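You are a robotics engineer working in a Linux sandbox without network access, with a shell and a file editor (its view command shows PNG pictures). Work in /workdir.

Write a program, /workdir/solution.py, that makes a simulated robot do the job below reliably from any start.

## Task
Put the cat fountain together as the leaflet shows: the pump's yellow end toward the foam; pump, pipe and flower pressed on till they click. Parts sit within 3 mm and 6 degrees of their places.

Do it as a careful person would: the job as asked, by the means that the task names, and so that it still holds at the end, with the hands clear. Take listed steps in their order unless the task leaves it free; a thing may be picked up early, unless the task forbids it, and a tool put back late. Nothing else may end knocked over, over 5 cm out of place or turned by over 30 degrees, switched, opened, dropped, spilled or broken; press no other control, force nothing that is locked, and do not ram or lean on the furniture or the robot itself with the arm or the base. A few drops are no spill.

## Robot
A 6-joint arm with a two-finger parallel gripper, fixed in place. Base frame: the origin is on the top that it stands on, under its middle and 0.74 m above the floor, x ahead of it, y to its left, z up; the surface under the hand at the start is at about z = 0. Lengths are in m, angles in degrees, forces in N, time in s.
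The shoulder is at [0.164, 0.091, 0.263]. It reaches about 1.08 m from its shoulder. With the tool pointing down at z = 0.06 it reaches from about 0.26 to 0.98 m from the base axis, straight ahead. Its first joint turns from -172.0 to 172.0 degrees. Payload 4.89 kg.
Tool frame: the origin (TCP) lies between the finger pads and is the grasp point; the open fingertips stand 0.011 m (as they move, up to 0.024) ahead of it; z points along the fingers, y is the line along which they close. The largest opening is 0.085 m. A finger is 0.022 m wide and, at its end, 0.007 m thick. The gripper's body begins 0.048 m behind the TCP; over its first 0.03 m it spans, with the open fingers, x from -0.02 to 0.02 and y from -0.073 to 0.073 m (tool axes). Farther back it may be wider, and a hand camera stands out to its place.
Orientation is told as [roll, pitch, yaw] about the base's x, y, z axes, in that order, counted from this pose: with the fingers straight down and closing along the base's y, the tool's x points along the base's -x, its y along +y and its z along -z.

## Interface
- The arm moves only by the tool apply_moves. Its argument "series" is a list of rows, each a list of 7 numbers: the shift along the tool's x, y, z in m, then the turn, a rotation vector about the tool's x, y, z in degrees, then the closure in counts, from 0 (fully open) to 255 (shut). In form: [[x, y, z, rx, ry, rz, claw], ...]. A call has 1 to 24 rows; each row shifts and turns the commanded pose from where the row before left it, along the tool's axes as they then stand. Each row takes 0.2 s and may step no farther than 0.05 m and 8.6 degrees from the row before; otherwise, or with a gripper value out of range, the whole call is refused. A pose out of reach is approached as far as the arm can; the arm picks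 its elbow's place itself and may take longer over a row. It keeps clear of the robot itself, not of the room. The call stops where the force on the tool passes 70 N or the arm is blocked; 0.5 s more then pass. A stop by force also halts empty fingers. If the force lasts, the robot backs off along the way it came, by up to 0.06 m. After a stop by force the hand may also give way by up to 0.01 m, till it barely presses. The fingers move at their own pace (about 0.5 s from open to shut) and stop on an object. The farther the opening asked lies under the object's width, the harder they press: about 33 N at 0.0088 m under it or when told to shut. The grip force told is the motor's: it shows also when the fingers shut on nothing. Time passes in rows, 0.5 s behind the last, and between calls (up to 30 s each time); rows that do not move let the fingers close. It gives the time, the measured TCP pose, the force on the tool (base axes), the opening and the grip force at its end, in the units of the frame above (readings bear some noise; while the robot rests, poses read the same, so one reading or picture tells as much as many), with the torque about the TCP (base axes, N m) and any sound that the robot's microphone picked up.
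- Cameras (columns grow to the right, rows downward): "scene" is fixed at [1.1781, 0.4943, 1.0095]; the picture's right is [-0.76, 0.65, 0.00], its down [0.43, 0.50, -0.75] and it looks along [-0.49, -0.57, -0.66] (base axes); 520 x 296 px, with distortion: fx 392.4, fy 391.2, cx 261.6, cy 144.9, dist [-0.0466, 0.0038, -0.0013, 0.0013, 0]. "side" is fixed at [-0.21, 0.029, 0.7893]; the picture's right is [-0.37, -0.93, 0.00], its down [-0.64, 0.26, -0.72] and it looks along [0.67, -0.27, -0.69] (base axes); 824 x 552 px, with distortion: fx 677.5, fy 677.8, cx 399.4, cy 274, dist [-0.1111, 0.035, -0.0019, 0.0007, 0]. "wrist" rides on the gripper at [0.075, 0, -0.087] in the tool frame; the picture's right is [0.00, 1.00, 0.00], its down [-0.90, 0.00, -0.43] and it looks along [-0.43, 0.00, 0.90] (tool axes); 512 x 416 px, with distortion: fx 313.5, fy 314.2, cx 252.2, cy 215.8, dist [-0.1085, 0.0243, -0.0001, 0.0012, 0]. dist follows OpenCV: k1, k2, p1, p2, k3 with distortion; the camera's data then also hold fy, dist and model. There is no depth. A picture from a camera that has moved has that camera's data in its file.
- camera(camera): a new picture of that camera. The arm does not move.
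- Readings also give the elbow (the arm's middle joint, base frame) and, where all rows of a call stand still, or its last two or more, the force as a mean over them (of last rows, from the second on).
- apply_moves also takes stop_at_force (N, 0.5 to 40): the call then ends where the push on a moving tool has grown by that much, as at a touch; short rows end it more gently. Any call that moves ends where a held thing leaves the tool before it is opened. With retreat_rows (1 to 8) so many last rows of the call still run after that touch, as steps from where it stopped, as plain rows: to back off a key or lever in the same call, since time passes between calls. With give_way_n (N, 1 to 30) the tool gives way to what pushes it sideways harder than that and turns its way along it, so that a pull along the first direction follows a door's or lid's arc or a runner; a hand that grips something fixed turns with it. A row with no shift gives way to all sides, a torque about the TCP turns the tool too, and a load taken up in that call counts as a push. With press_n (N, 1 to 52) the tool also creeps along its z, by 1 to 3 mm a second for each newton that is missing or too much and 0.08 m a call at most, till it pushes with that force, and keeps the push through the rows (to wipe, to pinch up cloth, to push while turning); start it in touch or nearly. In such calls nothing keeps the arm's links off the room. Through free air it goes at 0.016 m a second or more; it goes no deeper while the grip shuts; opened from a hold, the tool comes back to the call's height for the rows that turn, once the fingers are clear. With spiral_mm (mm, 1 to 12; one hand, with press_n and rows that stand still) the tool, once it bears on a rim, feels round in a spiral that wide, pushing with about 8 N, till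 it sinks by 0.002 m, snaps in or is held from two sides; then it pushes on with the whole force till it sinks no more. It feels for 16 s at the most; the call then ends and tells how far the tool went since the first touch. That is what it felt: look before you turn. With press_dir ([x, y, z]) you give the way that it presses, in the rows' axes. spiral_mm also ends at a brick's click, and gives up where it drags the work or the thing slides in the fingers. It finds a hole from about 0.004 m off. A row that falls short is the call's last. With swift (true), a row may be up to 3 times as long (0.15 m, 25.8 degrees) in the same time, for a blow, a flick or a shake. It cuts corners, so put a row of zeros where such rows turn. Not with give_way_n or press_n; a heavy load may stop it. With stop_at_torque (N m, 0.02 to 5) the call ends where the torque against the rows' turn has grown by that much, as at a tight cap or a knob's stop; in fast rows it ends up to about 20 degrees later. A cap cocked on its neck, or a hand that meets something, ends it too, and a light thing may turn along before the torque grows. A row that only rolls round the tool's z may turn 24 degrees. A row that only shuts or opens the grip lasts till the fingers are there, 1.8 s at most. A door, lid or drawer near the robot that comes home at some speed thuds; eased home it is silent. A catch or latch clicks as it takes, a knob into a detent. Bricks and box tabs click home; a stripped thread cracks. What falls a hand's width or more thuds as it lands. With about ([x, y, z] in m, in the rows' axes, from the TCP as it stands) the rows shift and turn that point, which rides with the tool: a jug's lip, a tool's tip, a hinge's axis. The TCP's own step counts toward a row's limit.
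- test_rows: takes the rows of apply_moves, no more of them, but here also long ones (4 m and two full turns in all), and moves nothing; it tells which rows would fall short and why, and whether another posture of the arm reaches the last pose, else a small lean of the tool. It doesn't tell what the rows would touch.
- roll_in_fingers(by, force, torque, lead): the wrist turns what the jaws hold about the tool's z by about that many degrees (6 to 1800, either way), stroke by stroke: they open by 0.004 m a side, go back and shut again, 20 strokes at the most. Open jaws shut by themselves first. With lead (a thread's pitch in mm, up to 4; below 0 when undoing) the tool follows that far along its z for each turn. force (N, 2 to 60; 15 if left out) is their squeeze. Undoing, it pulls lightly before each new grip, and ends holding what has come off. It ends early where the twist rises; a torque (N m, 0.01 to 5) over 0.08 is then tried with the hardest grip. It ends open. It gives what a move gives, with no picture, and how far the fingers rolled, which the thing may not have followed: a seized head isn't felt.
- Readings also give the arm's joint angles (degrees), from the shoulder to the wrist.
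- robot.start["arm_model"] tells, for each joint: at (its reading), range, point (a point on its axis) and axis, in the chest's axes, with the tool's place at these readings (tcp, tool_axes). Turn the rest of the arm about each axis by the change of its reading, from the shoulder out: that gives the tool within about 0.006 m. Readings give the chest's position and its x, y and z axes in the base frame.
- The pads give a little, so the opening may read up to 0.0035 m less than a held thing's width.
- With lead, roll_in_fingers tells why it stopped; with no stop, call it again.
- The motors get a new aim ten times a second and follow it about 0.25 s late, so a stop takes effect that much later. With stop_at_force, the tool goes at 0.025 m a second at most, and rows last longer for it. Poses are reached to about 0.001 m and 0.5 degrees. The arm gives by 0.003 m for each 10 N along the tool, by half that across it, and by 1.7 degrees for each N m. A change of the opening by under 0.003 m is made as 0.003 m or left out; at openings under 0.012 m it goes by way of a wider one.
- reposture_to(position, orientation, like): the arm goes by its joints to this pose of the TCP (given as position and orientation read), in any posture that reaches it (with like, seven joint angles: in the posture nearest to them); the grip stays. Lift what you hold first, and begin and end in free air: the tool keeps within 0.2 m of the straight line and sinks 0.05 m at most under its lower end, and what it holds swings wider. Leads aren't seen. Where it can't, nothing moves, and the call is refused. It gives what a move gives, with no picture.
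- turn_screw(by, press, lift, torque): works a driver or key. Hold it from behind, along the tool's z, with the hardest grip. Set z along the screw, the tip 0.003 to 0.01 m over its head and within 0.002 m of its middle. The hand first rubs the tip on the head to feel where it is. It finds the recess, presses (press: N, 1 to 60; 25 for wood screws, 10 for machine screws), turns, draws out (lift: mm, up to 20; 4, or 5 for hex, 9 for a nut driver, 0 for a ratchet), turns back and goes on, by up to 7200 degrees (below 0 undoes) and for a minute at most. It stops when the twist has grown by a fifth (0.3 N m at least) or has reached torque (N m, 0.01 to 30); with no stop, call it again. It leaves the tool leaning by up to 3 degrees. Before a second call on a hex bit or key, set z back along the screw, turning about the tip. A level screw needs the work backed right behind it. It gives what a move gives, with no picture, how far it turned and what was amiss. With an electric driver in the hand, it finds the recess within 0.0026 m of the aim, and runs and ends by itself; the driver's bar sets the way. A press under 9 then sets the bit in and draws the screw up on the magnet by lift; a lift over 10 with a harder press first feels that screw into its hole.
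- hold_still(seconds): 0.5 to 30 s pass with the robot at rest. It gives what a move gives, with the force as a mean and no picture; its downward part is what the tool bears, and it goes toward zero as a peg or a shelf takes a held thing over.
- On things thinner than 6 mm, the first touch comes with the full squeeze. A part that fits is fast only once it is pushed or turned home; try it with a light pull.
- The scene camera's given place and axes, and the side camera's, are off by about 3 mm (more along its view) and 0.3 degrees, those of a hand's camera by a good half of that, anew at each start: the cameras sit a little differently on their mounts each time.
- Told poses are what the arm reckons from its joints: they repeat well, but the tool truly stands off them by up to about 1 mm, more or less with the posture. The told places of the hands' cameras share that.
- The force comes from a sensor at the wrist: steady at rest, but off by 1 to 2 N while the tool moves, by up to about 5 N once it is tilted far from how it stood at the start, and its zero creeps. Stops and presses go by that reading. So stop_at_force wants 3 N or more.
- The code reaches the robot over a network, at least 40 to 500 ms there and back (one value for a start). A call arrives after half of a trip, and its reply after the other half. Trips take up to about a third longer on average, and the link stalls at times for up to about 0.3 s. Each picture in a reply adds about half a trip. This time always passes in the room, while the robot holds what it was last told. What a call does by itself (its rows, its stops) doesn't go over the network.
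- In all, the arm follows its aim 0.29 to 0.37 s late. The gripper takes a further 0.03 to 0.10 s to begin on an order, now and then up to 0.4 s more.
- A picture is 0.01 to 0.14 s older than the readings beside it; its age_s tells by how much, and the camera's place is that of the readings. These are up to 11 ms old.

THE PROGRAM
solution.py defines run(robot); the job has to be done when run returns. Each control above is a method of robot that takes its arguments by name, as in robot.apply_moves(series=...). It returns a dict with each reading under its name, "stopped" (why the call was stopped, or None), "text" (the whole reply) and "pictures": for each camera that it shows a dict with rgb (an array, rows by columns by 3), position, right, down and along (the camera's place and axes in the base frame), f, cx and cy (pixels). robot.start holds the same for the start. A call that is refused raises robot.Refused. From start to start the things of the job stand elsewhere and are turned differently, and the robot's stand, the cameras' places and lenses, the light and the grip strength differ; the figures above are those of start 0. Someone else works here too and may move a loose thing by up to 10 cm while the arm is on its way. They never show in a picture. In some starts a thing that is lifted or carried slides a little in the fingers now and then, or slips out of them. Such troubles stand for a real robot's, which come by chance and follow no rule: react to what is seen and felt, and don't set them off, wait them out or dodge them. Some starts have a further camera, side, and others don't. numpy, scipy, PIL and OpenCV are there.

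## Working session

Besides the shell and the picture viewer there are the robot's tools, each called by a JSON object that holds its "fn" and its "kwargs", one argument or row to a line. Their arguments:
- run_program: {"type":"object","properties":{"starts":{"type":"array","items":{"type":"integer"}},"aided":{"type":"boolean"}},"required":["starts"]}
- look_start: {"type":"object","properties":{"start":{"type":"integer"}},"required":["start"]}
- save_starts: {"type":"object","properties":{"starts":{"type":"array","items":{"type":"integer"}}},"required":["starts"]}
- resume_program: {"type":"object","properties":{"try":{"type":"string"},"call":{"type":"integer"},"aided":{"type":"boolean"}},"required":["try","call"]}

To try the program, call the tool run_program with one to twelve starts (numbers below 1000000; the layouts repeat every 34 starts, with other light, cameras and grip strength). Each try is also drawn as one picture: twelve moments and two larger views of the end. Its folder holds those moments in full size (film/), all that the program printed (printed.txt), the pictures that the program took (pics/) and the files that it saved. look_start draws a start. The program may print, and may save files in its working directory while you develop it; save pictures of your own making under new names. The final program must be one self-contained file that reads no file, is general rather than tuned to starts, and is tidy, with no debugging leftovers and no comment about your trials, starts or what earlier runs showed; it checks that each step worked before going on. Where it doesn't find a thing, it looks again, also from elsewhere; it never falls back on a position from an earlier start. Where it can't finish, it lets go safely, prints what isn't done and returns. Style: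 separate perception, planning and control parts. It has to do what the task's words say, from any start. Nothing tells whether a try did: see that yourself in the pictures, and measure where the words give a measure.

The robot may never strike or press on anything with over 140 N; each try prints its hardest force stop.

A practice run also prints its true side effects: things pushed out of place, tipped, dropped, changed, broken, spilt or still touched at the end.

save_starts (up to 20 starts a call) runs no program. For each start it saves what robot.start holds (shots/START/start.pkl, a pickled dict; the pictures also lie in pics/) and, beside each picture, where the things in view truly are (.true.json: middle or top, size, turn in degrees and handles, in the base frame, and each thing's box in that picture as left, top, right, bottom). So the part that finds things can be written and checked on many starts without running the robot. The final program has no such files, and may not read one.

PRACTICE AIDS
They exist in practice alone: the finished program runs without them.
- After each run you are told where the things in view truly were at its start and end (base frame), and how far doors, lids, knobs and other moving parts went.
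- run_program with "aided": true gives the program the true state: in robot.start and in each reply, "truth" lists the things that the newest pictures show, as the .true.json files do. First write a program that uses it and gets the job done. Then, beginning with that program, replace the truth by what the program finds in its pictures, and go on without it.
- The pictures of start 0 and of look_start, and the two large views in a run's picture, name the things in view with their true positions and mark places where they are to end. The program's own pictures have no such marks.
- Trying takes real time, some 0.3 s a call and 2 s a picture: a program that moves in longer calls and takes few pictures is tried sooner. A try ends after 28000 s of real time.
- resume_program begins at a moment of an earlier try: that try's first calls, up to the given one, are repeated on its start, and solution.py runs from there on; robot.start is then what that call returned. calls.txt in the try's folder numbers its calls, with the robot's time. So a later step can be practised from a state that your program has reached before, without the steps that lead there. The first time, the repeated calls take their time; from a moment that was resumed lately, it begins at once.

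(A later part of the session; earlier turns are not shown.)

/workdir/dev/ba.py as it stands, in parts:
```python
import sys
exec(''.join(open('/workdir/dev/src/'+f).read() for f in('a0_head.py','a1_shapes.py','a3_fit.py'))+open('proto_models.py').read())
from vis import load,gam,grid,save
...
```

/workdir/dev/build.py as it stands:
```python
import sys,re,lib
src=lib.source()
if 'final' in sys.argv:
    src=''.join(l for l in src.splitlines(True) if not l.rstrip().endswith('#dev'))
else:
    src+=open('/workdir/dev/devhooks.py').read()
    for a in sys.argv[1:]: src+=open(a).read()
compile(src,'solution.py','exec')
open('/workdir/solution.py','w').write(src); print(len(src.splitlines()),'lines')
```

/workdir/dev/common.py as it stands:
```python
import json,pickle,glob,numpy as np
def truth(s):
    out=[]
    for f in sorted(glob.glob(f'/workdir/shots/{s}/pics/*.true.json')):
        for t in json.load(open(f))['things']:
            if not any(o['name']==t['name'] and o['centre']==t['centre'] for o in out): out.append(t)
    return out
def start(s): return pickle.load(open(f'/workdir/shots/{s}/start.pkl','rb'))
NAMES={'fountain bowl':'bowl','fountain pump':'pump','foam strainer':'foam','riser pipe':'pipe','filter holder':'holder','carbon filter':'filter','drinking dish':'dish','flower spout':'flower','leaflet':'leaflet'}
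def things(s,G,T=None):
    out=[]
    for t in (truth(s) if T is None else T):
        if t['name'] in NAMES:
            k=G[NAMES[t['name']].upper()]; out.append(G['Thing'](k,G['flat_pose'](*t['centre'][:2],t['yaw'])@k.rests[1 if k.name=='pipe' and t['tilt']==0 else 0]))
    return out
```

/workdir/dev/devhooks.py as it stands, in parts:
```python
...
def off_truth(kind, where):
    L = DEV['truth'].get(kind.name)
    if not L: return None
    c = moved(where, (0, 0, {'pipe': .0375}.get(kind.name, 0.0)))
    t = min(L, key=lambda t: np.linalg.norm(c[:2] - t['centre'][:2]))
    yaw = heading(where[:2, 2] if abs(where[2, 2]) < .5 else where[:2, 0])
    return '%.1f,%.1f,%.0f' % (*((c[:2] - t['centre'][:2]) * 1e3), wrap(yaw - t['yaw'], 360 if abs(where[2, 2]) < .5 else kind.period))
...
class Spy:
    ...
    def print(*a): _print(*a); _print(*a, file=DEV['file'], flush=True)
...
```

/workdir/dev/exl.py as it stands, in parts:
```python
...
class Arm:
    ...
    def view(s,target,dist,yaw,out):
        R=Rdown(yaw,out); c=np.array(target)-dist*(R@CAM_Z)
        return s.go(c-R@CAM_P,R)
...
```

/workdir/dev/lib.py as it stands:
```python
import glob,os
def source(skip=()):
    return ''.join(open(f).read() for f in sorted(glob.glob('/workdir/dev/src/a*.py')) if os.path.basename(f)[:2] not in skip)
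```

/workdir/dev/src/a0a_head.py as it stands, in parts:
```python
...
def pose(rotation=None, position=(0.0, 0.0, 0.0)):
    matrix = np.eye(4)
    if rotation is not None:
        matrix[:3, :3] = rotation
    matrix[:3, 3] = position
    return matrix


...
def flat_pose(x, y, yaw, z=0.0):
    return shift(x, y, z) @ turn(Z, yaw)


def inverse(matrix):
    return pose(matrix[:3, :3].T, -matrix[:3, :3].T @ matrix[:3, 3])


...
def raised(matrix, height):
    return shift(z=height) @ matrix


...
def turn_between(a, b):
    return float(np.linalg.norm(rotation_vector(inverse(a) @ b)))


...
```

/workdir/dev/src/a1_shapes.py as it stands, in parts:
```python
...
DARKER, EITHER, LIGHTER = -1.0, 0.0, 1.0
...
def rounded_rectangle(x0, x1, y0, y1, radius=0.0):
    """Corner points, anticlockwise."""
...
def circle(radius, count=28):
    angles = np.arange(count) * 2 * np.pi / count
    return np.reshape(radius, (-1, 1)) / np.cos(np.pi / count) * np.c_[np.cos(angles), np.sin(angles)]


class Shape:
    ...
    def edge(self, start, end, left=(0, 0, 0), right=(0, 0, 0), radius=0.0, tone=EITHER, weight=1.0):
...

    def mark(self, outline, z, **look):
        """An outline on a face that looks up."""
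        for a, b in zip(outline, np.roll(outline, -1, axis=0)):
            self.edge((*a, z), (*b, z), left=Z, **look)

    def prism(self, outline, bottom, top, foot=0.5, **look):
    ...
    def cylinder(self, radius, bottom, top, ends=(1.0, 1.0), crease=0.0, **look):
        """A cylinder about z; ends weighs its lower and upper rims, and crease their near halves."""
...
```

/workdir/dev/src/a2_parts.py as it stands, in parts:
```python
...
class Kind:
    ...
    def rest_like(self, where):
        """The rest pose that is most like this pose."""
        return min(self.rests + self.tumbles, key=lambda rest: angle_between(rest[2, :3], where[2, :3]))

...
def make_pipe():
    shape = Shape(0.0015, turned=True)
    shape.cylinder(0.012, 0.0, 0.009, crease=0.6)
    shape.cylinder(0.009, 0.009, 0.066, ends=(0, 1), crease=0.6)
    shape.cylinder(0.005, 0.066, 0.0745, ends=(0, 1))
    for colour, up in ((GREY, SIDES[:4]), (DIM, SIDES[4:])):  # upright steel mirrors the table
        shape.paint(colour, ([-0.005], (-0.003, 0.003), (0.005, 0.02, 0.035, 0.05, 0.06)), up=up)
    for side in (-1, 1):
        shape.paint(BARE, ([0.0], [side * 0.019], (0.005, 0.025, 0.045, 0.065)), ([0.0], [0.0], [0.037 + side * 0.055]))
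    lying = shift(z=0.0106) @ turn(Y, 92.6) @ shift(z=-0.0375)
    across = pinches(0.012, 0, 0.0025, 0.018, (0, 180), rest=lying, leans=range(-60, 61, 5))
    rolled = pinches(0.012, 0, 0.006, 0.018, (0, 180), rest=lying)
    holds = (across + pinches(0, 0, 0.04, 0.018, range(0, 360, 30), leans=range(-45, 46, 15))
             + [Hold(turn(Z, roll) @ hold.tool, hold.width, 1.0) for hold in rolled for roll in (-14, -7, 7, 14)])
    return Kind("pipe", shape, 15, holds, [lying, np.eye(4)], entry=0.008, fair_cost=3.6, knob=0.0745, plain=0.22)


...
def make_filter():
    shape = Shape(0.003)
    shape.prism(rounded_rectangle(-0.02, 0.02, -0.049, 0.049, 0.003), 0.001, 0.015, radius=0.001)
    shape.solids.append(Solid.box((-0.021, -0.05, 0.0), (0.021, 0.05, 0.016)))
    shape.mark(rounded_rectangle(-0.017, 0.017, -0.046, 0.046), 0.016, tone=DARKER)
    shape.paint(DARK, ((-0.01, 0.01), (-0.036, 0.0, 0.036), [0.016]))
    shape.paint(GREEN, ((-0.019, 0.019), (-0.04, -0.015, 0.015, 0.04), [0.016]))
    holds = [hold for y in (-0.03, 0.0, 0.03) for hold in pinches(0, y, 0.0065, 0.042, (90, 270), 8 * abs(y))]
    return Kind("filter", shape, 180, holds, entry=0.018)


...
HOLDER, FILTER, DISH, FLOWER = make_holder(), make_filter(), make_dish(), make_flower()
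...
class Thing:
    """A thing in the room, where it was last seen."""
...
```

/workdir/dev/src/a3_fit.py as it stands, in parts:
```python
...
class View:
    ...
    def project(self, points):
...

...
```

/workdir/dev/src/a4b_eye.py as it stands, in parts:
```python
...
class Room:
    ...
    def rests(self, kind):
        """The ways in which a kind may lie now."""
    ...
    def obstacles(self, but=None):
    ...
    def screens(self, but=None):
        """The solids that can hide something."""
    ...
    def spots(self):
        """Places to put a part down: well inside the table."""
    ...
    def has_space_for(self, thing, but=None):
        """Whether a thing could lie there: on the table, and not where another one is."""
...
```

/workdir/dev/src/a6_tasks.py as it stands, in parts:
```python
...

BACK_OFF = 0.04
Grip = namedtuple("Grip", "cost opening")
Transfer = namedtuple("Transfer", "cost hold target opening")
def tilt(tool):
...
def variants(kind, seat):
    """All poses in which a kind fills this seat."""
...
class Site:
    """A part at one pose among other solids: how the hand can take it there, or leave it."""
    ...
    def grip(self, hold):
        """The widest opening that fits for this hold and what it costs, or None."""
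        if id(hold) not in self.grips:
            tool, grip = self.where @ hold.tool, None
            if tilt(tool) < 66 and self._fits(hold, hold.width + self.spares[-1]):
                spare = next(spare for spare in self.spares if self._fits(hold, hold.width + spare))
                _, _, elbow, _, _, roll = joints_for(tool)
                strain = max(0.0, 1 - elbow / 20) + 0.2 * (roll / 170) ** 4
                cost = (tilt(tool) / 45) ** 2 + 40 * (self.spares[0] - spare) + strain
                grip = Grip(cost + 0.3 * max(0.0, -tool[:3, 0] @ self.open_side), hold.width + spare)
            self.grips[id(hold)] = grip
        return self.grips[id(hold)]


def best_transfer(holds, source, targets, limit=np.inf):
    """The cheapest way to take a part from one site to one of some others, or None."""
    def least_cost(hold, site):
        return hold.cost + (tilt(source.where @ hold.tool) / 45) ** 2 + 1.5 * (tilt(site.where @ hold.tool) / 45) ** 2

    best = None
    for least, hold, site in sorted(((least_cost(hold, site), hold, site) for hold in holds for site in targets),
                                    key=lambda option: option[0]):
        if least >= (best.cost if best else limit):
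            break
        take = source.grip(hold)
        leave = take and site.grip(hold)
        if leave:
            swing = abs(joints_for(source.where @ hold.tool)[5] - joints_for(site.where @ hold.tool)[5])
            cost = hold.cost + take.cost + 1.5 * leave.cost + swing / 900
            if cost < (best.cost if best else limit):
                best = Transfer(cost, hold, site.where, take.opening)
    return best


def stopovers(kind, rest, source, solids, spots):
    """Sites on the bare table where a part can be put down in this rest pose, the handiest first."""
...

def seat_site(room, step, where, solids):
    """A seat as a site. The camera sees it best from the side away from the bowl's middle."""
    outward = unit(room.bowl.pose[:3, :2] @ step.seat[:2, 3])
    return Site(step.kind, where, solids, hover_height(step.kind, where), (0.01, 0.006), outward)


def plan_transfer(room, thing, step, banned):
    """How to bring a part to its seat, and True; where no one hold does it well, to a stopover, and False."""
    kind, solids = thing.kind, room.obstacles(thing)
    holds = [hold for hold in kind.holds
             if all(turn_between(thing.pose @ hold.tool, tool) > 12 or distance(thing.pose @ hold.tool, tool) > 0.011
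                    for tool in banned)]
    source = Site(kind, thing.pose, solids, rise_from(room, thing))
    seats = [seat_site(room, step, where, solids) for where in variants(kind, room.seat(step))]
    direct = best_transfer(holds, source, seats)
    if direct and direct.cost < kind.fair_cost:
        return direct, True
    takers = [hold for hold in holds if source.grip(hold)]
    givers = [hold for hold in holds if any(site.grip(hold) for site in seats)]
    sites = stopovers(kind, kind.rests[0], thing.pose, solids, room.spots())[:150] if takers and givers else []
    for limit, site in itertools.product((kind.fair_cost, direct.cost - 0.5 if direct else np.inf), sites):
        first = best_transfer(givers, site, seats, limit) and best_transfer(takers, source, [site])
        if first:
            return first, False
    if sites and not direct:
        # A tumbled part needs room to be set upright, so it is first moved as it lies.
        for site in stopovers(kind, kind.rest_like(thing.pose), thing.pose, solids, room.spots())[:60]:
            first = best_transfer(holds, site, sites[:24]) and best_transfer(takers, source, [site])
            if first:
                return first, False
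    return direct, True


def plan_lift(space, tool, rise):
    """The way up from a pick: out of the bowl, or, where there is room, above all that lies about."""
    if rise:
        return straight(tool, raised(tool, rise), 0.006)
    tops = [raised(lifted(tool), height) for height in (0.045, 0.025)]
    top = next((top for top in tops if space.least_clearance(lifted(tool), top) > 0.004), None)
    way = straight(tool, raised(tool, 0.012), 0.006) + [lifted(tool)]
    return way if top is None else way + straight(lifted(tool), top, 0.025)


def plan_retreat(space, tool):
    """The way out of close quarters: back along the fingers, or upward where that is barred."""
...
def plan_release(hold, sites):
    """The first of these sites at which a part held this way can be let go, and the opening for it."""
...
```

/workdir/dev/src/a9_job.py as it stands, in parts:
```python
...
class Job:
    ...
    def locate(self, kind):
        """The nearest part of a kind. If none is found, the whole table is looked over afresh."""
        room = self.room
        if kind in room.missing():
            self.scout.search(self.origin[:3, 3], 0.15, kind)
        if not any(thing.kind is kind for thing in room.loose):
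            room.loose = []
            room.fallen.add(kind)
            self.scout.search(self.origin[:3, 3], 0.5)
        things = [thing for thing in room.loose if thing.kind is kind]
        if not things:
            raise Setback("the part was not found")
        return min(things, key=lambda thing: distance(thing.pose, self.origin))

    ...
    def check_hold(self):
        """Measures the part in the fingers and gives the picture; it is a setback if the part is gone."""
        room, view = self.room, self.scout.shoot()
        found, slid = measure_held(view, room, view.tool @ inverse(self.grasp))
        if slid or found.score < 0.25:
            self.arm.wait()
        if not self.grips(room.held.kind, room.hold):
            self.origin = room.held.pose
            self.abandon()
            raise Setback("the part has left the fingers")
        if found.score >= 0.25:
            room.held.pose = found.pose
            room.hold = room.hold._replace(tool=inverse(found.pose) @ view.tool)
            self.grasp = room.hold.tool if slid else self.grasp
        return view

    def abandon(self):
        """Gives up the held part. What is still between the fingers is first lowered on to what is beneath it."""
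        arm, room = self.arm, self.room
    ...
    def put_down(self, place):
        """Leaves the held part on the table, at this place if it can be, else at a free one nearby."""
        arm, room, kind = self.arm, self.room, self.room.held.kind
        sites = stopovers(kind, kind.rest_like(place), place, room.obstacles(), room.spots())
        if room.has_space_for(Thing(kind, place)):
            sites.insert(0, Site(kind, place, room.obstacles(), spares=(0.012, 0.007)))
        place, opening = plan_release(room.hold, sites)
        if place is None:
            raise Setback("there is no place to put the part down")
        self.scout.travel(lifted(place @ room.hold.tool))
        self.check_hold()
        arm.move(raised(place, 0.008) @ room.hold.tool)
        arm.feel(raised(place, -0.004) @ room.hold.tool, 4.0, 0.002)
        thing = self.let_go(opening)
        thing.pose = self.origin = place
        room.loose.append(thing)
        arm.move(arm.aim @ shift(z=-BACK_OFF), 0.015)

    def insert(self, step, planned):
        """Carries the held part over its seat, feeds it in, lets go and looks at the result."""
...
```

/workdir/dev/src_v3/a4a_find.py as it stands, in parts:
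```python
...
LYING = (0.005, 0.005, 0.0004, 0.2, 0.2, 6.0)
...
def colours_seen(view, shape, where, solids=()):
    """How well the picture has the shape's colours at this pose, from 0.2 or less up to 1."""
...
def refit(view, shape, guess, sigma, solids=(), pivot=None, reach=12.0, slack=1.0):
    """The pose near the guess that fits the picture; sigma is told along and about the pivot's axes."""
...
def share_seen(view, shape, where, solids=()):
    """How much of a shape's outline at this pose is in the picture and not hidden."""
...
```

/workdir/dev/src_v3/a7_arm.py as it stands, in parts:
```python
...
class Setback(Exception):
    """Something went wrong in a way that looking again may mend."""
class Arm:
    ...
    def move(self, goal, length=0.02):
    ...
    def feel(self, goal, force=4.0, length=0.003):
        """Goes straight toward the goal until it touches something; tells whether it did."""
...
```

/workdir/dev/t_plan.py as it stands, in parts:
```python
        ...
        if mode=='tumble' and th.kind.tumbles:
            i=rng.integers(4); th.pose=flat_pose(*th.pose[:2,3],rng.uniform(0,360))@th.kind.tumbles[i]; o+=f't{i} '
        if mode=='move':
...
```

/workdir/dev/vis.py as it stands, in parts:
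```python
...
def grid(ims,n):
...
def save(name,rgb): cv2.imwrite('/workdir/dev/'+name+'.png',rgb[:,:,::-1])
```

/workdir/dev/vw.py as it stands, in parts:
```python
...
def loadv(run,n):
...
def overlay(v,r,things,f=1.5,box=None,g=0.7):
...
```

View /workdir/dev/a.png

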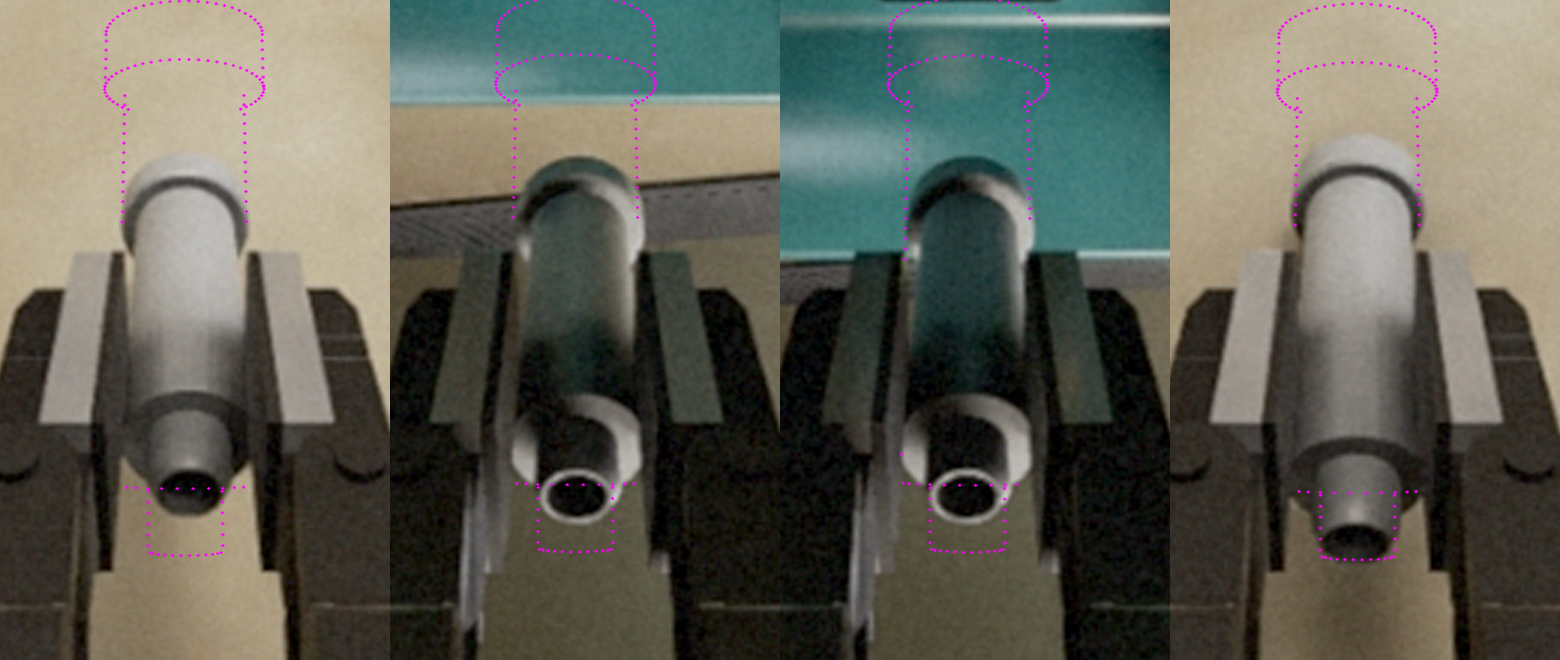

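```bash
cd /workdir/dev; cat > sub.py <<'E'
import glob
def _where(path, text):
    first='/workdir/dev/src/'+path+'.py'
    hits=[f for f in sorted(glob.glob('/workdir/dev/src/a*.py')) if text in open(f).read()]
    assert hits, ('not found', text)
    if first in hits: return first
    assert len(hits)==1, (hits, text)
    return hits[0]
def sub(path, old, new):
    path=_where(path, old)
    s=open(path).read(); assert s.count(old)==1, (path, s.count(old), old); open(path,'w').write(s.replace(old,new))
def between(path, start, end, new):
    path=_where(path, start)
    s=open(path).read(); a=s.index(start); b=s.index(end,a) if end else len(s); open(path,'w').write(s[:a]+new+s[b:])
E
rm -rf /tmp/src_b; cp -r src /tmp/src_b; python3 e.py && python3 build.py && python3 t_dbg.py
```

```text
2164 lines
[0] far swing 0.43 0.06 [ 2.84  0.18 -0.27] [ -0.04 -54.24  -0.08]
28 0.4347031401722005 True 0.6212289333343506
[0] held pipe slid-sag [-0.05  0.41  2.49] [ 0.01  0.33 -0.98] [0.36 0.41 0.37 0.46 0.48]
29 0.45538172312107333 True 0.10277318954467773
[0] held pipe fast [-0.13  0.26 -0.02] [-0.01  0.08 -0.09] [0.47 0.48 0.47 0.48 0.51]
30 0.4724732676884456 False 0.1072843074798584
[0] held pipe fast [-0.06 -0.63 -0.03] [ 0.06  0.1  -0.16] [0.51 0.51 0.5  0.51 0.51]
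44 0.5064371547747694 False 0.11491513252258301
[0] spot [('filter', 0.49, '12.2,27.1,179'), ('filter', 0.41, '1.0,-1.5,178'), ('filter', 0.37, '-0.6,-0.5,-0'), ('filter', 0.37, '-0.6,-0.5,-0'), ('filter', 0.26, '-0.9,25.4,-2')]
1.6271483898162842
[0] spot [('filter', 0.59, '1.9,0.2,-0'), ('filter', 0.59, '1.9,0.2,-0'), ('filter', 0.52, '-16.7,-19.1,-1'), ('filter', 0.45, '-20.9,8.3,-1'), ('filter', 0.34, '-1.9,-5.5,-0'), ('filter', 0.3, '-5.8,-3.3,179'), ('filter', 0.28, '-13.0,-18.7,179')]
2.4559390544891357
[0] spot [('filter', 0.59, '-4.1,-1.6,-0'), ('filter', 0.59, '-4.1,-1.6,-0'), ('filter', 0.37, '3.2,13.8,180'), ('filter', 0.35, '6.7,-10.0,179')]
2.102848768234253
```

View /workdir/dev/a.png

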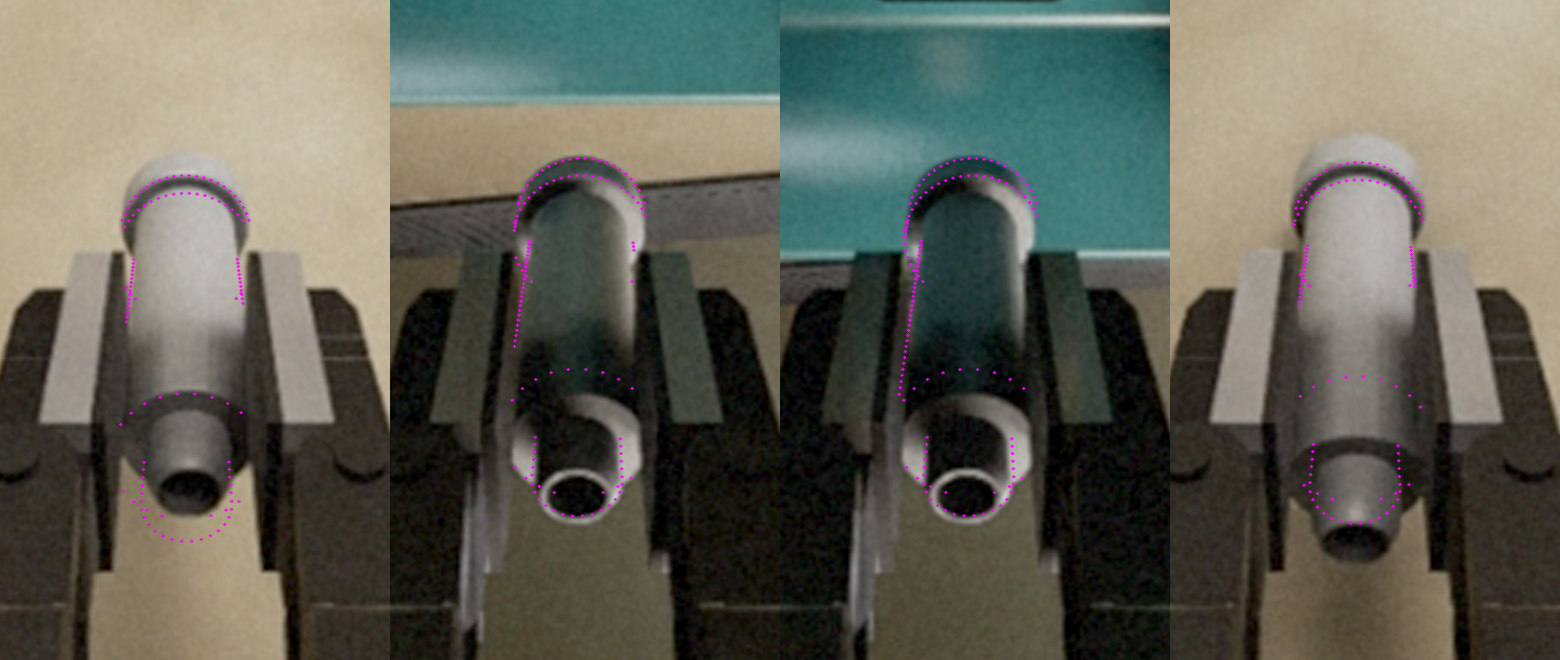

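```bash
cd /workdir/dev; cat > t_dbg2.py <<'E'
import sys; A=sys.argv; sys.argv=['x']
exec(open('/workdir/dev/vw.py').read().split("if __name__")[0])
ims=[]
for n in (64,65,66,111):
    v,r,d=loadv('020_58',n); r.held=None
    g=flat_pose(0.488,-0.455,9)@FILTER.tumbles[0]
    f=refit(v,FILTER.shape,g,LYING,r.screens()); print(f.score,colours_seen(v,FILTER.shape,f.pose,r.screens()),share_seen(v,FILTER.shape,f.pose,r.screens()),off_truth(FILTER,f.pose))
    u=v.project(f.pose[:3,3]).astype(int)
    ims.append(overlay(v,r,[Thing(FILTER,f.pose)],2.5,(u[0]-75,u[1]-90,u[0]+75,u[1]+90)))
save('a',grid(ims,4))
E
python3 t_dbg2.py
```

```text
0.6370574810041922 1.0 0.5566037735849056 0.2,-0.3,-0
0.6236609444455657 1.0 0.4158415841584158 -0.2,-0.4,2
0.5885463144203807 1.0 1.0 1.9,0.2,-0
0.5983798714809638 1.0 0.6509433962264151 -4.2,-1.3,-0
```

View /workdir/dev/a.png

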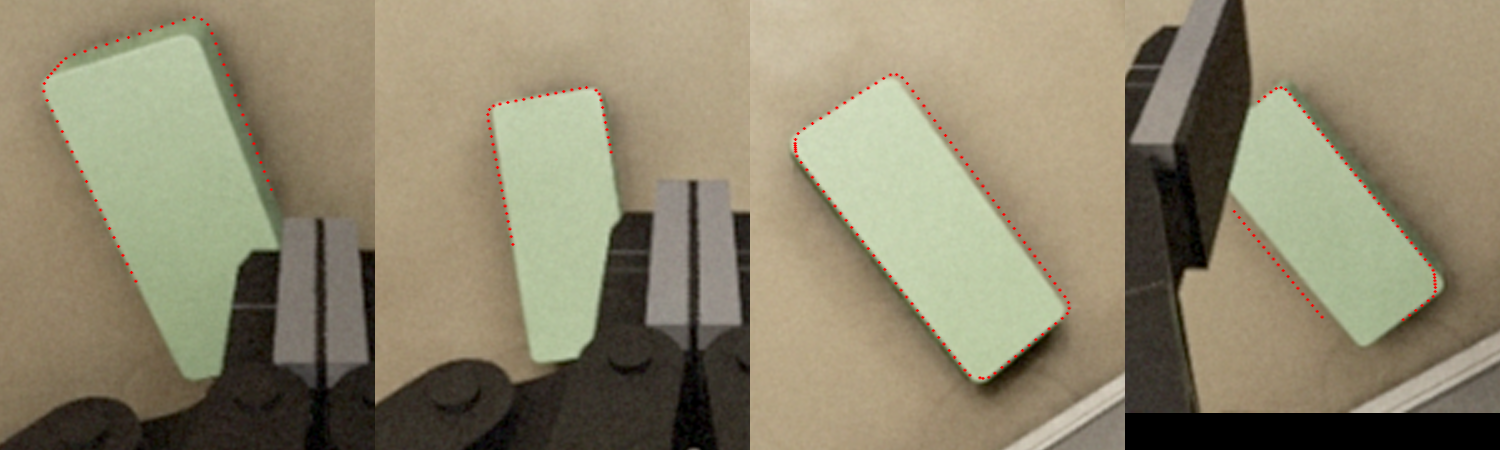

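```bash
cd /workdir/dev; cat > e.py <<'E'
from sub import *
sub('a1_shapes','''    def mark(self, outline, z, **look):
        """An outline on a face that looks up."""
        for a, b in zip(outline, np.roll(outline, -1, axis=0)):
            self.edge((*a, z), (*b, z), left=Z, **look)
''','''    def mark(self, outline, z, facing=1, **look):
        """An outline on a face that looks up, or with a facing of -1 down."""
        for a, b in zip(outline, np.roll(outline, -facing, axis=0)):
            self.edge((*a, z), (*b, z), left=facing * Z, **look)
''')
sub('a2_parts','''    shape.mark(rounded_rectangle(-0.017, 0.017, -0.046, 0.046), 0.016, tone=DARKER)
''','''    shape.mark(rounded_rectangle(-0.017, 0.017, -0.046, 0.046), 0.016, tone=DARKER)
    shape.mark(rounded_rectangle(-0.0207, 0.0207, -0.0497, 0.0497, 0.0035), 0.0003, -1, tone=LIGHTER)
''')
sub('a4b_eye','''(0.002, 0.0007, 0.002, 0.4, 4.0, 1.0), screens, pivot, 24.0, 1.6)''','''(0.004, 0.0007, 0.004, 0.4, 4.0, 1.0), screens, pivot, 30.0, 1.6)''')
sub('a9_job','''            room.held.pose = found.pose
            room.hold = room.hold._replace(tool=inverse(found.pose) @ view.tool)
            self.grasp = room.hold.tool if slid else self.grasp
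''','''            room.held.pose = found.pose
            room.hold = room.hold._replace(tool=inverse(found.pose) @ view.tool)
            swing = turn_between(self.grasp, room.hold.tool)
            self.grasp = room.hold.tool if slid else self.grasp
            if swing > 22:
                raise Setback("the part has swung round in the fingers")
''')
sub('a9_job','''        sites = stopovers(kind, kind.rest_like(place), place, room.obstacles(), room.spots())
        if room.has_space_for(Thing(kind, place)):
            sites.insert(0, Site(kind, place, room.obstacles(), spares=(0.012, 0.007)))
        place, opening = plan_release(room.hold, sites)
''','''        place, opening = plan_release(room.hold, resting_sites(room, kind, place))
''')
sub('a6_tasks','''def seat_site(room''','''def resting_sites(room, kind, place):
    """Sites to put a part down: this place if it is a free one on the table, then others near it, then any rest."""
    rest, solids = kind.rest_like(place), room.obstacles()
    if abs(place[2, 3] - rest[2, 3]) < 0.0025 and room.has_space_for(Thing(kind, place)):
        yield Site(kind, place, solids, spares=(0.012, 0.007))
    for rest in [rest] + kind.rests + kind.tumbles:
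        yield from stopovers(kind, rest, place, solids, room.spots())


def seat_site(room''')
sub('a9_job','''        arm.move(raised(place, 0.008) @ room.hold.tool)
        arm.feel(raised(place, -0.004) @ room.hold.tool, 4.0, 0.002)
''','''        arm.move(raised(place, 0.012) @ room.hold.tool)
        arm.feel(raised(place, -0.008) @ room.hold.tool, 4.0, 0.002)
''')
E
python3 e.py; python3 t_dbg2.py; python3 t_dbg.py; sed -i 's/i=rng.integers(4); th.pose/i=rng.integers(len(th.kind.tumbles)); th.pose/' t_plan.py; (timeout 560 python3 t_plan.py tumble 1 0 1 2 3 4 5 6 7 > h1.txt &  timeout 560 python3 t_plan.py tumble 2 24 25 26 27 28 29 30 31 > h2.txt; wait); cat h1.txt h2.txt
```

```text
0.6884510019880856 1.0 0.5445544554455446 0.1,-0.0,-0
0.7131055558299936 1.0 0.41624365482233505 -0.2,-0.2,-1
0.7165372914611345 1.0 1.0 -0.3,-0.2,-0
0.6529621038556657 1.0 0.693069306930693 -0.3,-0.5,-1
[0] far swing 0.5 0.06 [5.1  0.25 1.  ] [ -0.06 -56.35  -0.15]
28 0.4990227149096416 True 0.6381123065948486
[0] held pipe fast [-0.23  0.36 -0.19] [-0.05 -0.14 -0.31] [0.41 0.48 0.41 0.41 0.47]
29 0.4134010295763553 False 0.09743189811706543
[0] held pipe fast [-0.19  0.56 -0.19] [-0.05 -0.08 -0.37] [0.42 0.42 0.44 0.45 0.47]
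30 0.4203968100253843 False 0.10988259315490723
[0] held pipe fast [ 1.89  0.04 -0.13] [-0.01  0.57  0.02] [0.46 0.51 0.42 0.5  0.52]
44 0.4562751496594394 False 0.10983157157897949
[0] spot [('filter', 0.49, '-0.3,-0.2,-1'), ('filter', 0.49, '-0.3,-0.2,-1'), ('filter', 0.26, '-0.9,25.4,-2')]
1.446577548980713
[0] spot [('filter', 0.72, '-0.3,-0.2,-0'), ('filter', 0.72, '-0.3,-0.2,-0'), ('filter', 0.4, '-16.7,-19.1,-1'), ('filter', 0.32, '-20.8,8.3,-0'), ('filter', 0.3, '-5.8,-3.3,179'), ('filter', 0.28, '-13.0,-18.7,179'), ('filter', 0.27, '-18.3,-8.0,-0')]
2.2159202098846436
[0] spot [('filter', 0.65, '-0.3,-0.4,-1'), ('filter', 0.65, '-0.3,-0.5,-1')]
2.0130774974823
0 pump:t1 2.9(55/35)>> foam:t2 3.2(50/40)>> filter:t2 4.4(55/35)>>2.8(45/45)>> filter:t2 4.5(55/35)>>2.5(55/35)>> flower:t0 4.5(55/35)>>2.5(55/35)>> 426
24 pump:t2 2.4(0/0)>>2.8(50/40)>> foam:t1 2.2(0/0)>>4.7(55/35)>> filter:t0 4.7(55/35)>>2.5(55/35)>> filter:t0 4.7(55/35)>>2.5(55/35)>> flower:t0 4.7(55/35)>>2.6(55/35)>> 456
```

View /workdir/dev/a.png

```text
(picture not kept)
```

```bash
cd /workdir/dev; cat > e.py <<'E'
from sub import *
sub('a2_parts','''    shape.cylinder(0.005, 0.066, 0.0745, ends=(0, 1))
''','''    shape.cylinder(0.005, 0.066, 0.0745, ends=(0, 1))
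    shape.mark(circle(0.0035, 14), 0.0745, tone=DARKER)
''')
sub('a6_tasks','''BACK_OFF = 0.04
''','''BACK_OFF, STEEPEST = 0.04, 66.0
''')
sub('a6_tasks','if tilt(tool) < 66 and','if tilt(tool) < STEEPEST and')
sub('a6_tasks','''def best_transfer(''','''def from_above(holds, poses):
    """The holds in which the hand comes from above on a part in one of these poses."""
    return [hold for hold in holds if any(tilt(where @ hold.tool) < STEEPEST for where in poses)]


def best_transfer(''')
between('a6_tasks','''    takers = [hold for hold in holds if source.grip(hold)]''','''def plan_lift''','''    takers = [hold for hold in holds if source.grip(hold)]
    givers = [hold for hold in holds if any(site.grip(hold) for site in seats)]
    sites = stopovers(kind, kind.rests[0], thing.pose, solids, room.spots())[:150] if takers and givers else []
    setters = from_above(takers, kind.rests[:1])
    for limit, site in itertools.product((kind.fair_cost, direct.cost - 0.5 if direct else np.inf), sites):
        first = best_transfer(setters, source, [site])
        if first and best_transfer(givers, site, seats, limit):
            return first, False
    if sites and not direct:
        return plan_righting(kind, takers, source, seats + sites[:24], solids, room.spots()), False
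    return direct, True


def plan_righting(kind, takers, source, goals, solids, spots):
    """A first move for a tumbled part: to more room, or half way over, so that the next one can set it upright."""
    for rest in [kind.rest_like(source.where)] + kind.tumbles:
        setters = from_above(takers, variants(kind, rest))
        righters = from_above(from_above(kind.holds, [rest]), kind.rests)
        for site in stopovers(kind, rest, source.where, solids, spots)[:60] if setters and righters else []:
            twins = [Site(kind, where, solids, spares=site.spares) for where in variants(kind, site.where)]
            first = best_transfer(setters, source, twins)
            if first and best_transfer(righters, site, goals):
                return first
    return None


''')
E
python3 e.py; python3 t_dbg.py | head -8; (timeout 400 python3 t_plan.py tumble 1 0 1 2 3 4 5 6 7 > h1.txt &  timeout 400 python3 t_plan.py tumble 2 24 25 26 27 28 29 30 31 > h2.txt; wait); cat h1.txt h2.txt
```

```text
[0] far swing 0.47 0.06 [4.88 0.28 3.94] [ -0.09 -49.93  -0.32]
28 0.4656259441526249 True 0.5946297645568848
[0] held pipe fast [-0.63  0.18 -0.12] [-0.08 -0.43 -0.42] [0.51 0.52 0.49 0.5  0.53]
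29 0.5118597407780501 False 0.1107940673828125
[0] held pipe fast [-0.59  0.27 -0.13] [-0.09 -0.39 -0.49] [0.51 0.51 0.53 0.53 0.57]
30 0.5075278291429047 False 0.11253190040588379
[0] held pipe fast [-0.42 -0.07  0.02] [-0.01 -0.26  0.06] [0.44 0.44 0.44 0.44 0.45]
44 0.4404250847377039 False 0.10936784744262695
0 pump:t1 2.9(55/35)>> foam:t2 3.2(50/40)>> filter:t2 4.4(55/35)>>2.8(45/45)>> filter:t2 4.5(55/35)>>2.5(55/35)>> flower:t0 4.5(55/35)>>2.5(55/35)>> 34
1 pump:t2 2.4(55/35)>> foam:t1 2.2(0/0)>>4.7(45/45)>> filter:t1 3.7(35/35)>>2.5(45/45)>> filter:t0 NONE[takers 5 at [ 0.35 -0.68] stand 407 [(47, 'bowl'), (85, 'flower')]] flower:t2  15
2 pump:t2 2.3(15/15)>>2.5(55/35)>> foam:t1 4.0(35/35)>>4.9(55/35)>>1.2(30/30) filter:t0 4.4(55/35)>>2.4(55/35)>> filter:t0 NONE[takers 4 at [ 0.5  -0.63] stand 358 [(13, 'leaflet'), (62, 'flower')]] flower:t0 4.9(35/55)>>2.9(45/45)>> 32
3 pump:t1 2.2(0/0)>>3.0(50/40)>> foam:t0 2.5(0/0)>>4.9(35/55)>> filter:t2 4.7(45/45)>>2.5(55/35)>> filter:t2 4.6(45/45)>>3.2(55/35)>> flower:t2  23
4 pump:t2 2.3(15/15)>>2.6(45/45)>> foam:t1 2.1(0/0)>>5.1(45/45)>> filter:t2 4.5(55/35)>>2.6(65/25)>> filter:t1 2.8(45/45)>> flower:t0 4.6(55/35)>>2.6(65/25)>> 32
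5 pump:t3 3.0(55/35)>> foam:t1 4.7(55/35)>> filter:t0 4.4(55/35)>>2.7(55/35)>> filter:t1 2.6(55/35)>> flower:t1 2.4(55/35)>> 23
6 pump:t2 2.0(0/0)>>3.0(50/40)>> foam:t0 2.3(0/0)>>4.8(45/45)>> filter:t1 2.5(55/35)>> filter:t2 4.6(45/45)>>2.5(55/35)>> flower:t0 4.5(55/35)>>2.4(55/35)>> 33
7 pump:t3 2.6(55/35)>> foam:t1 NONE[takers 0 at [ 0.7  -0.25] stand 528 [(13, 'bowl'), (25, 'dish')]] filter:t2 4.5(55/35)>>3.2(55/35)>> filter:t1 2.5(55/35)>> flower:t1 NONE[takers 0 at [ 0.15 -0.3 ] stand 53 [(281, 'bowl'), (301, 'leaflet')]] 17
24 pump:t2 2.4(0/0)>>2.8(50/40)>> foam:t1 2.2(0/0)>>4.7(55/35)>> filter:t0 4.7(55/35)>>2.5(55/35)>> filter:t0 4.7(55/35)>>2.5(55/35)>> flower:t0 4.7(55/35)>>2.6(55/35)>> 36
25 pump:t2 2.6(45/45)>> foam:t2 2.1(0/0)>>4.9(35/55)>> filter:t1 2.5(55/35)>> filter:t0 4.5(55/35)>>2.6(55/35)>> flower:t2  19
26 pump:t1 3.3(55/35)>> foam:t1 2.1(0/0)>>4.6(55/35)>> filter:t1 2.5(55/35)>> filter:t1 3.7(35/35)>>3.0(55/35)>> flower:t2  21
27 pump:t2 2.1(0/0)>>2.8(55/35)>> foam:t3 3.3(45/45)>> filter:t0 4.7(55/35)>>2.6(55/35)>> filter:t2 4.6(45/45)>>3.6(45/45)>> flower:t0 4.8(55/35)>>2.5(45/45)>> 32
28 pump:t1 2.8(55/35)>> foam:t1 NONE[takers 0 at [ 0.95 -0.45] stand 791 [(65, 'dish'), (234, 'leaflet')]] filter:t2 4.8(45/45)>>2.9(55/35)>> filter:t1 3.7(35/35)>>2.6(45/45)>> flower:t2 1.1(17/30) 16
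29 pump:t0 2.0(0/0)>>3.1(55/35)>> foam:t0 4.9(35/55)>> filter:t0 4.5(45/45)>>2.9(65/25)>> filter:t2 4.6(55/35)>>3.0(45/45)>> flower:t2  21
30 pump:t1 2.6(15/15)>>2.9(50/40)>> foam:t2 4.9(35/55)>> filter:t1 2.5(55/35)>> filter:t0 4.5(55/35)>>2.7(55/35)>> flower:t1 2.4(55/35)>> 25
31 pump:t0 3.5(45/45)>> foam:t0 4.7(55/35)>> filter:t1 2.5(45/45)>> filter:t1 3.5(35/35)>>2.9(45/45)>> flower:t0 4.4(55/35)>>2.9(45/45)>> 28Traceback (most recent call last):
  File "/workdir/dev/t_dbg.py", line 13, in <module>
    spot_parts(v,r,c[:3,3]+c[:3,2]*(0.03-c[2,3])/c[2,2]); print(time.time()-t)
    ~~~~~~~~~~^^^^^^^^^^^^^^^^^^^^^^^^^^^^^^^^^^^^^^^^^^
  File "<string>", line 1019, in spot_parts
  File "<string>", line 9, in log
BrokenPipeError: [Errno 32] Broken pipe
Exception ignored on flushing sys.stdout:
BrokenPipeError: [Errno 32] Broken pipe
```

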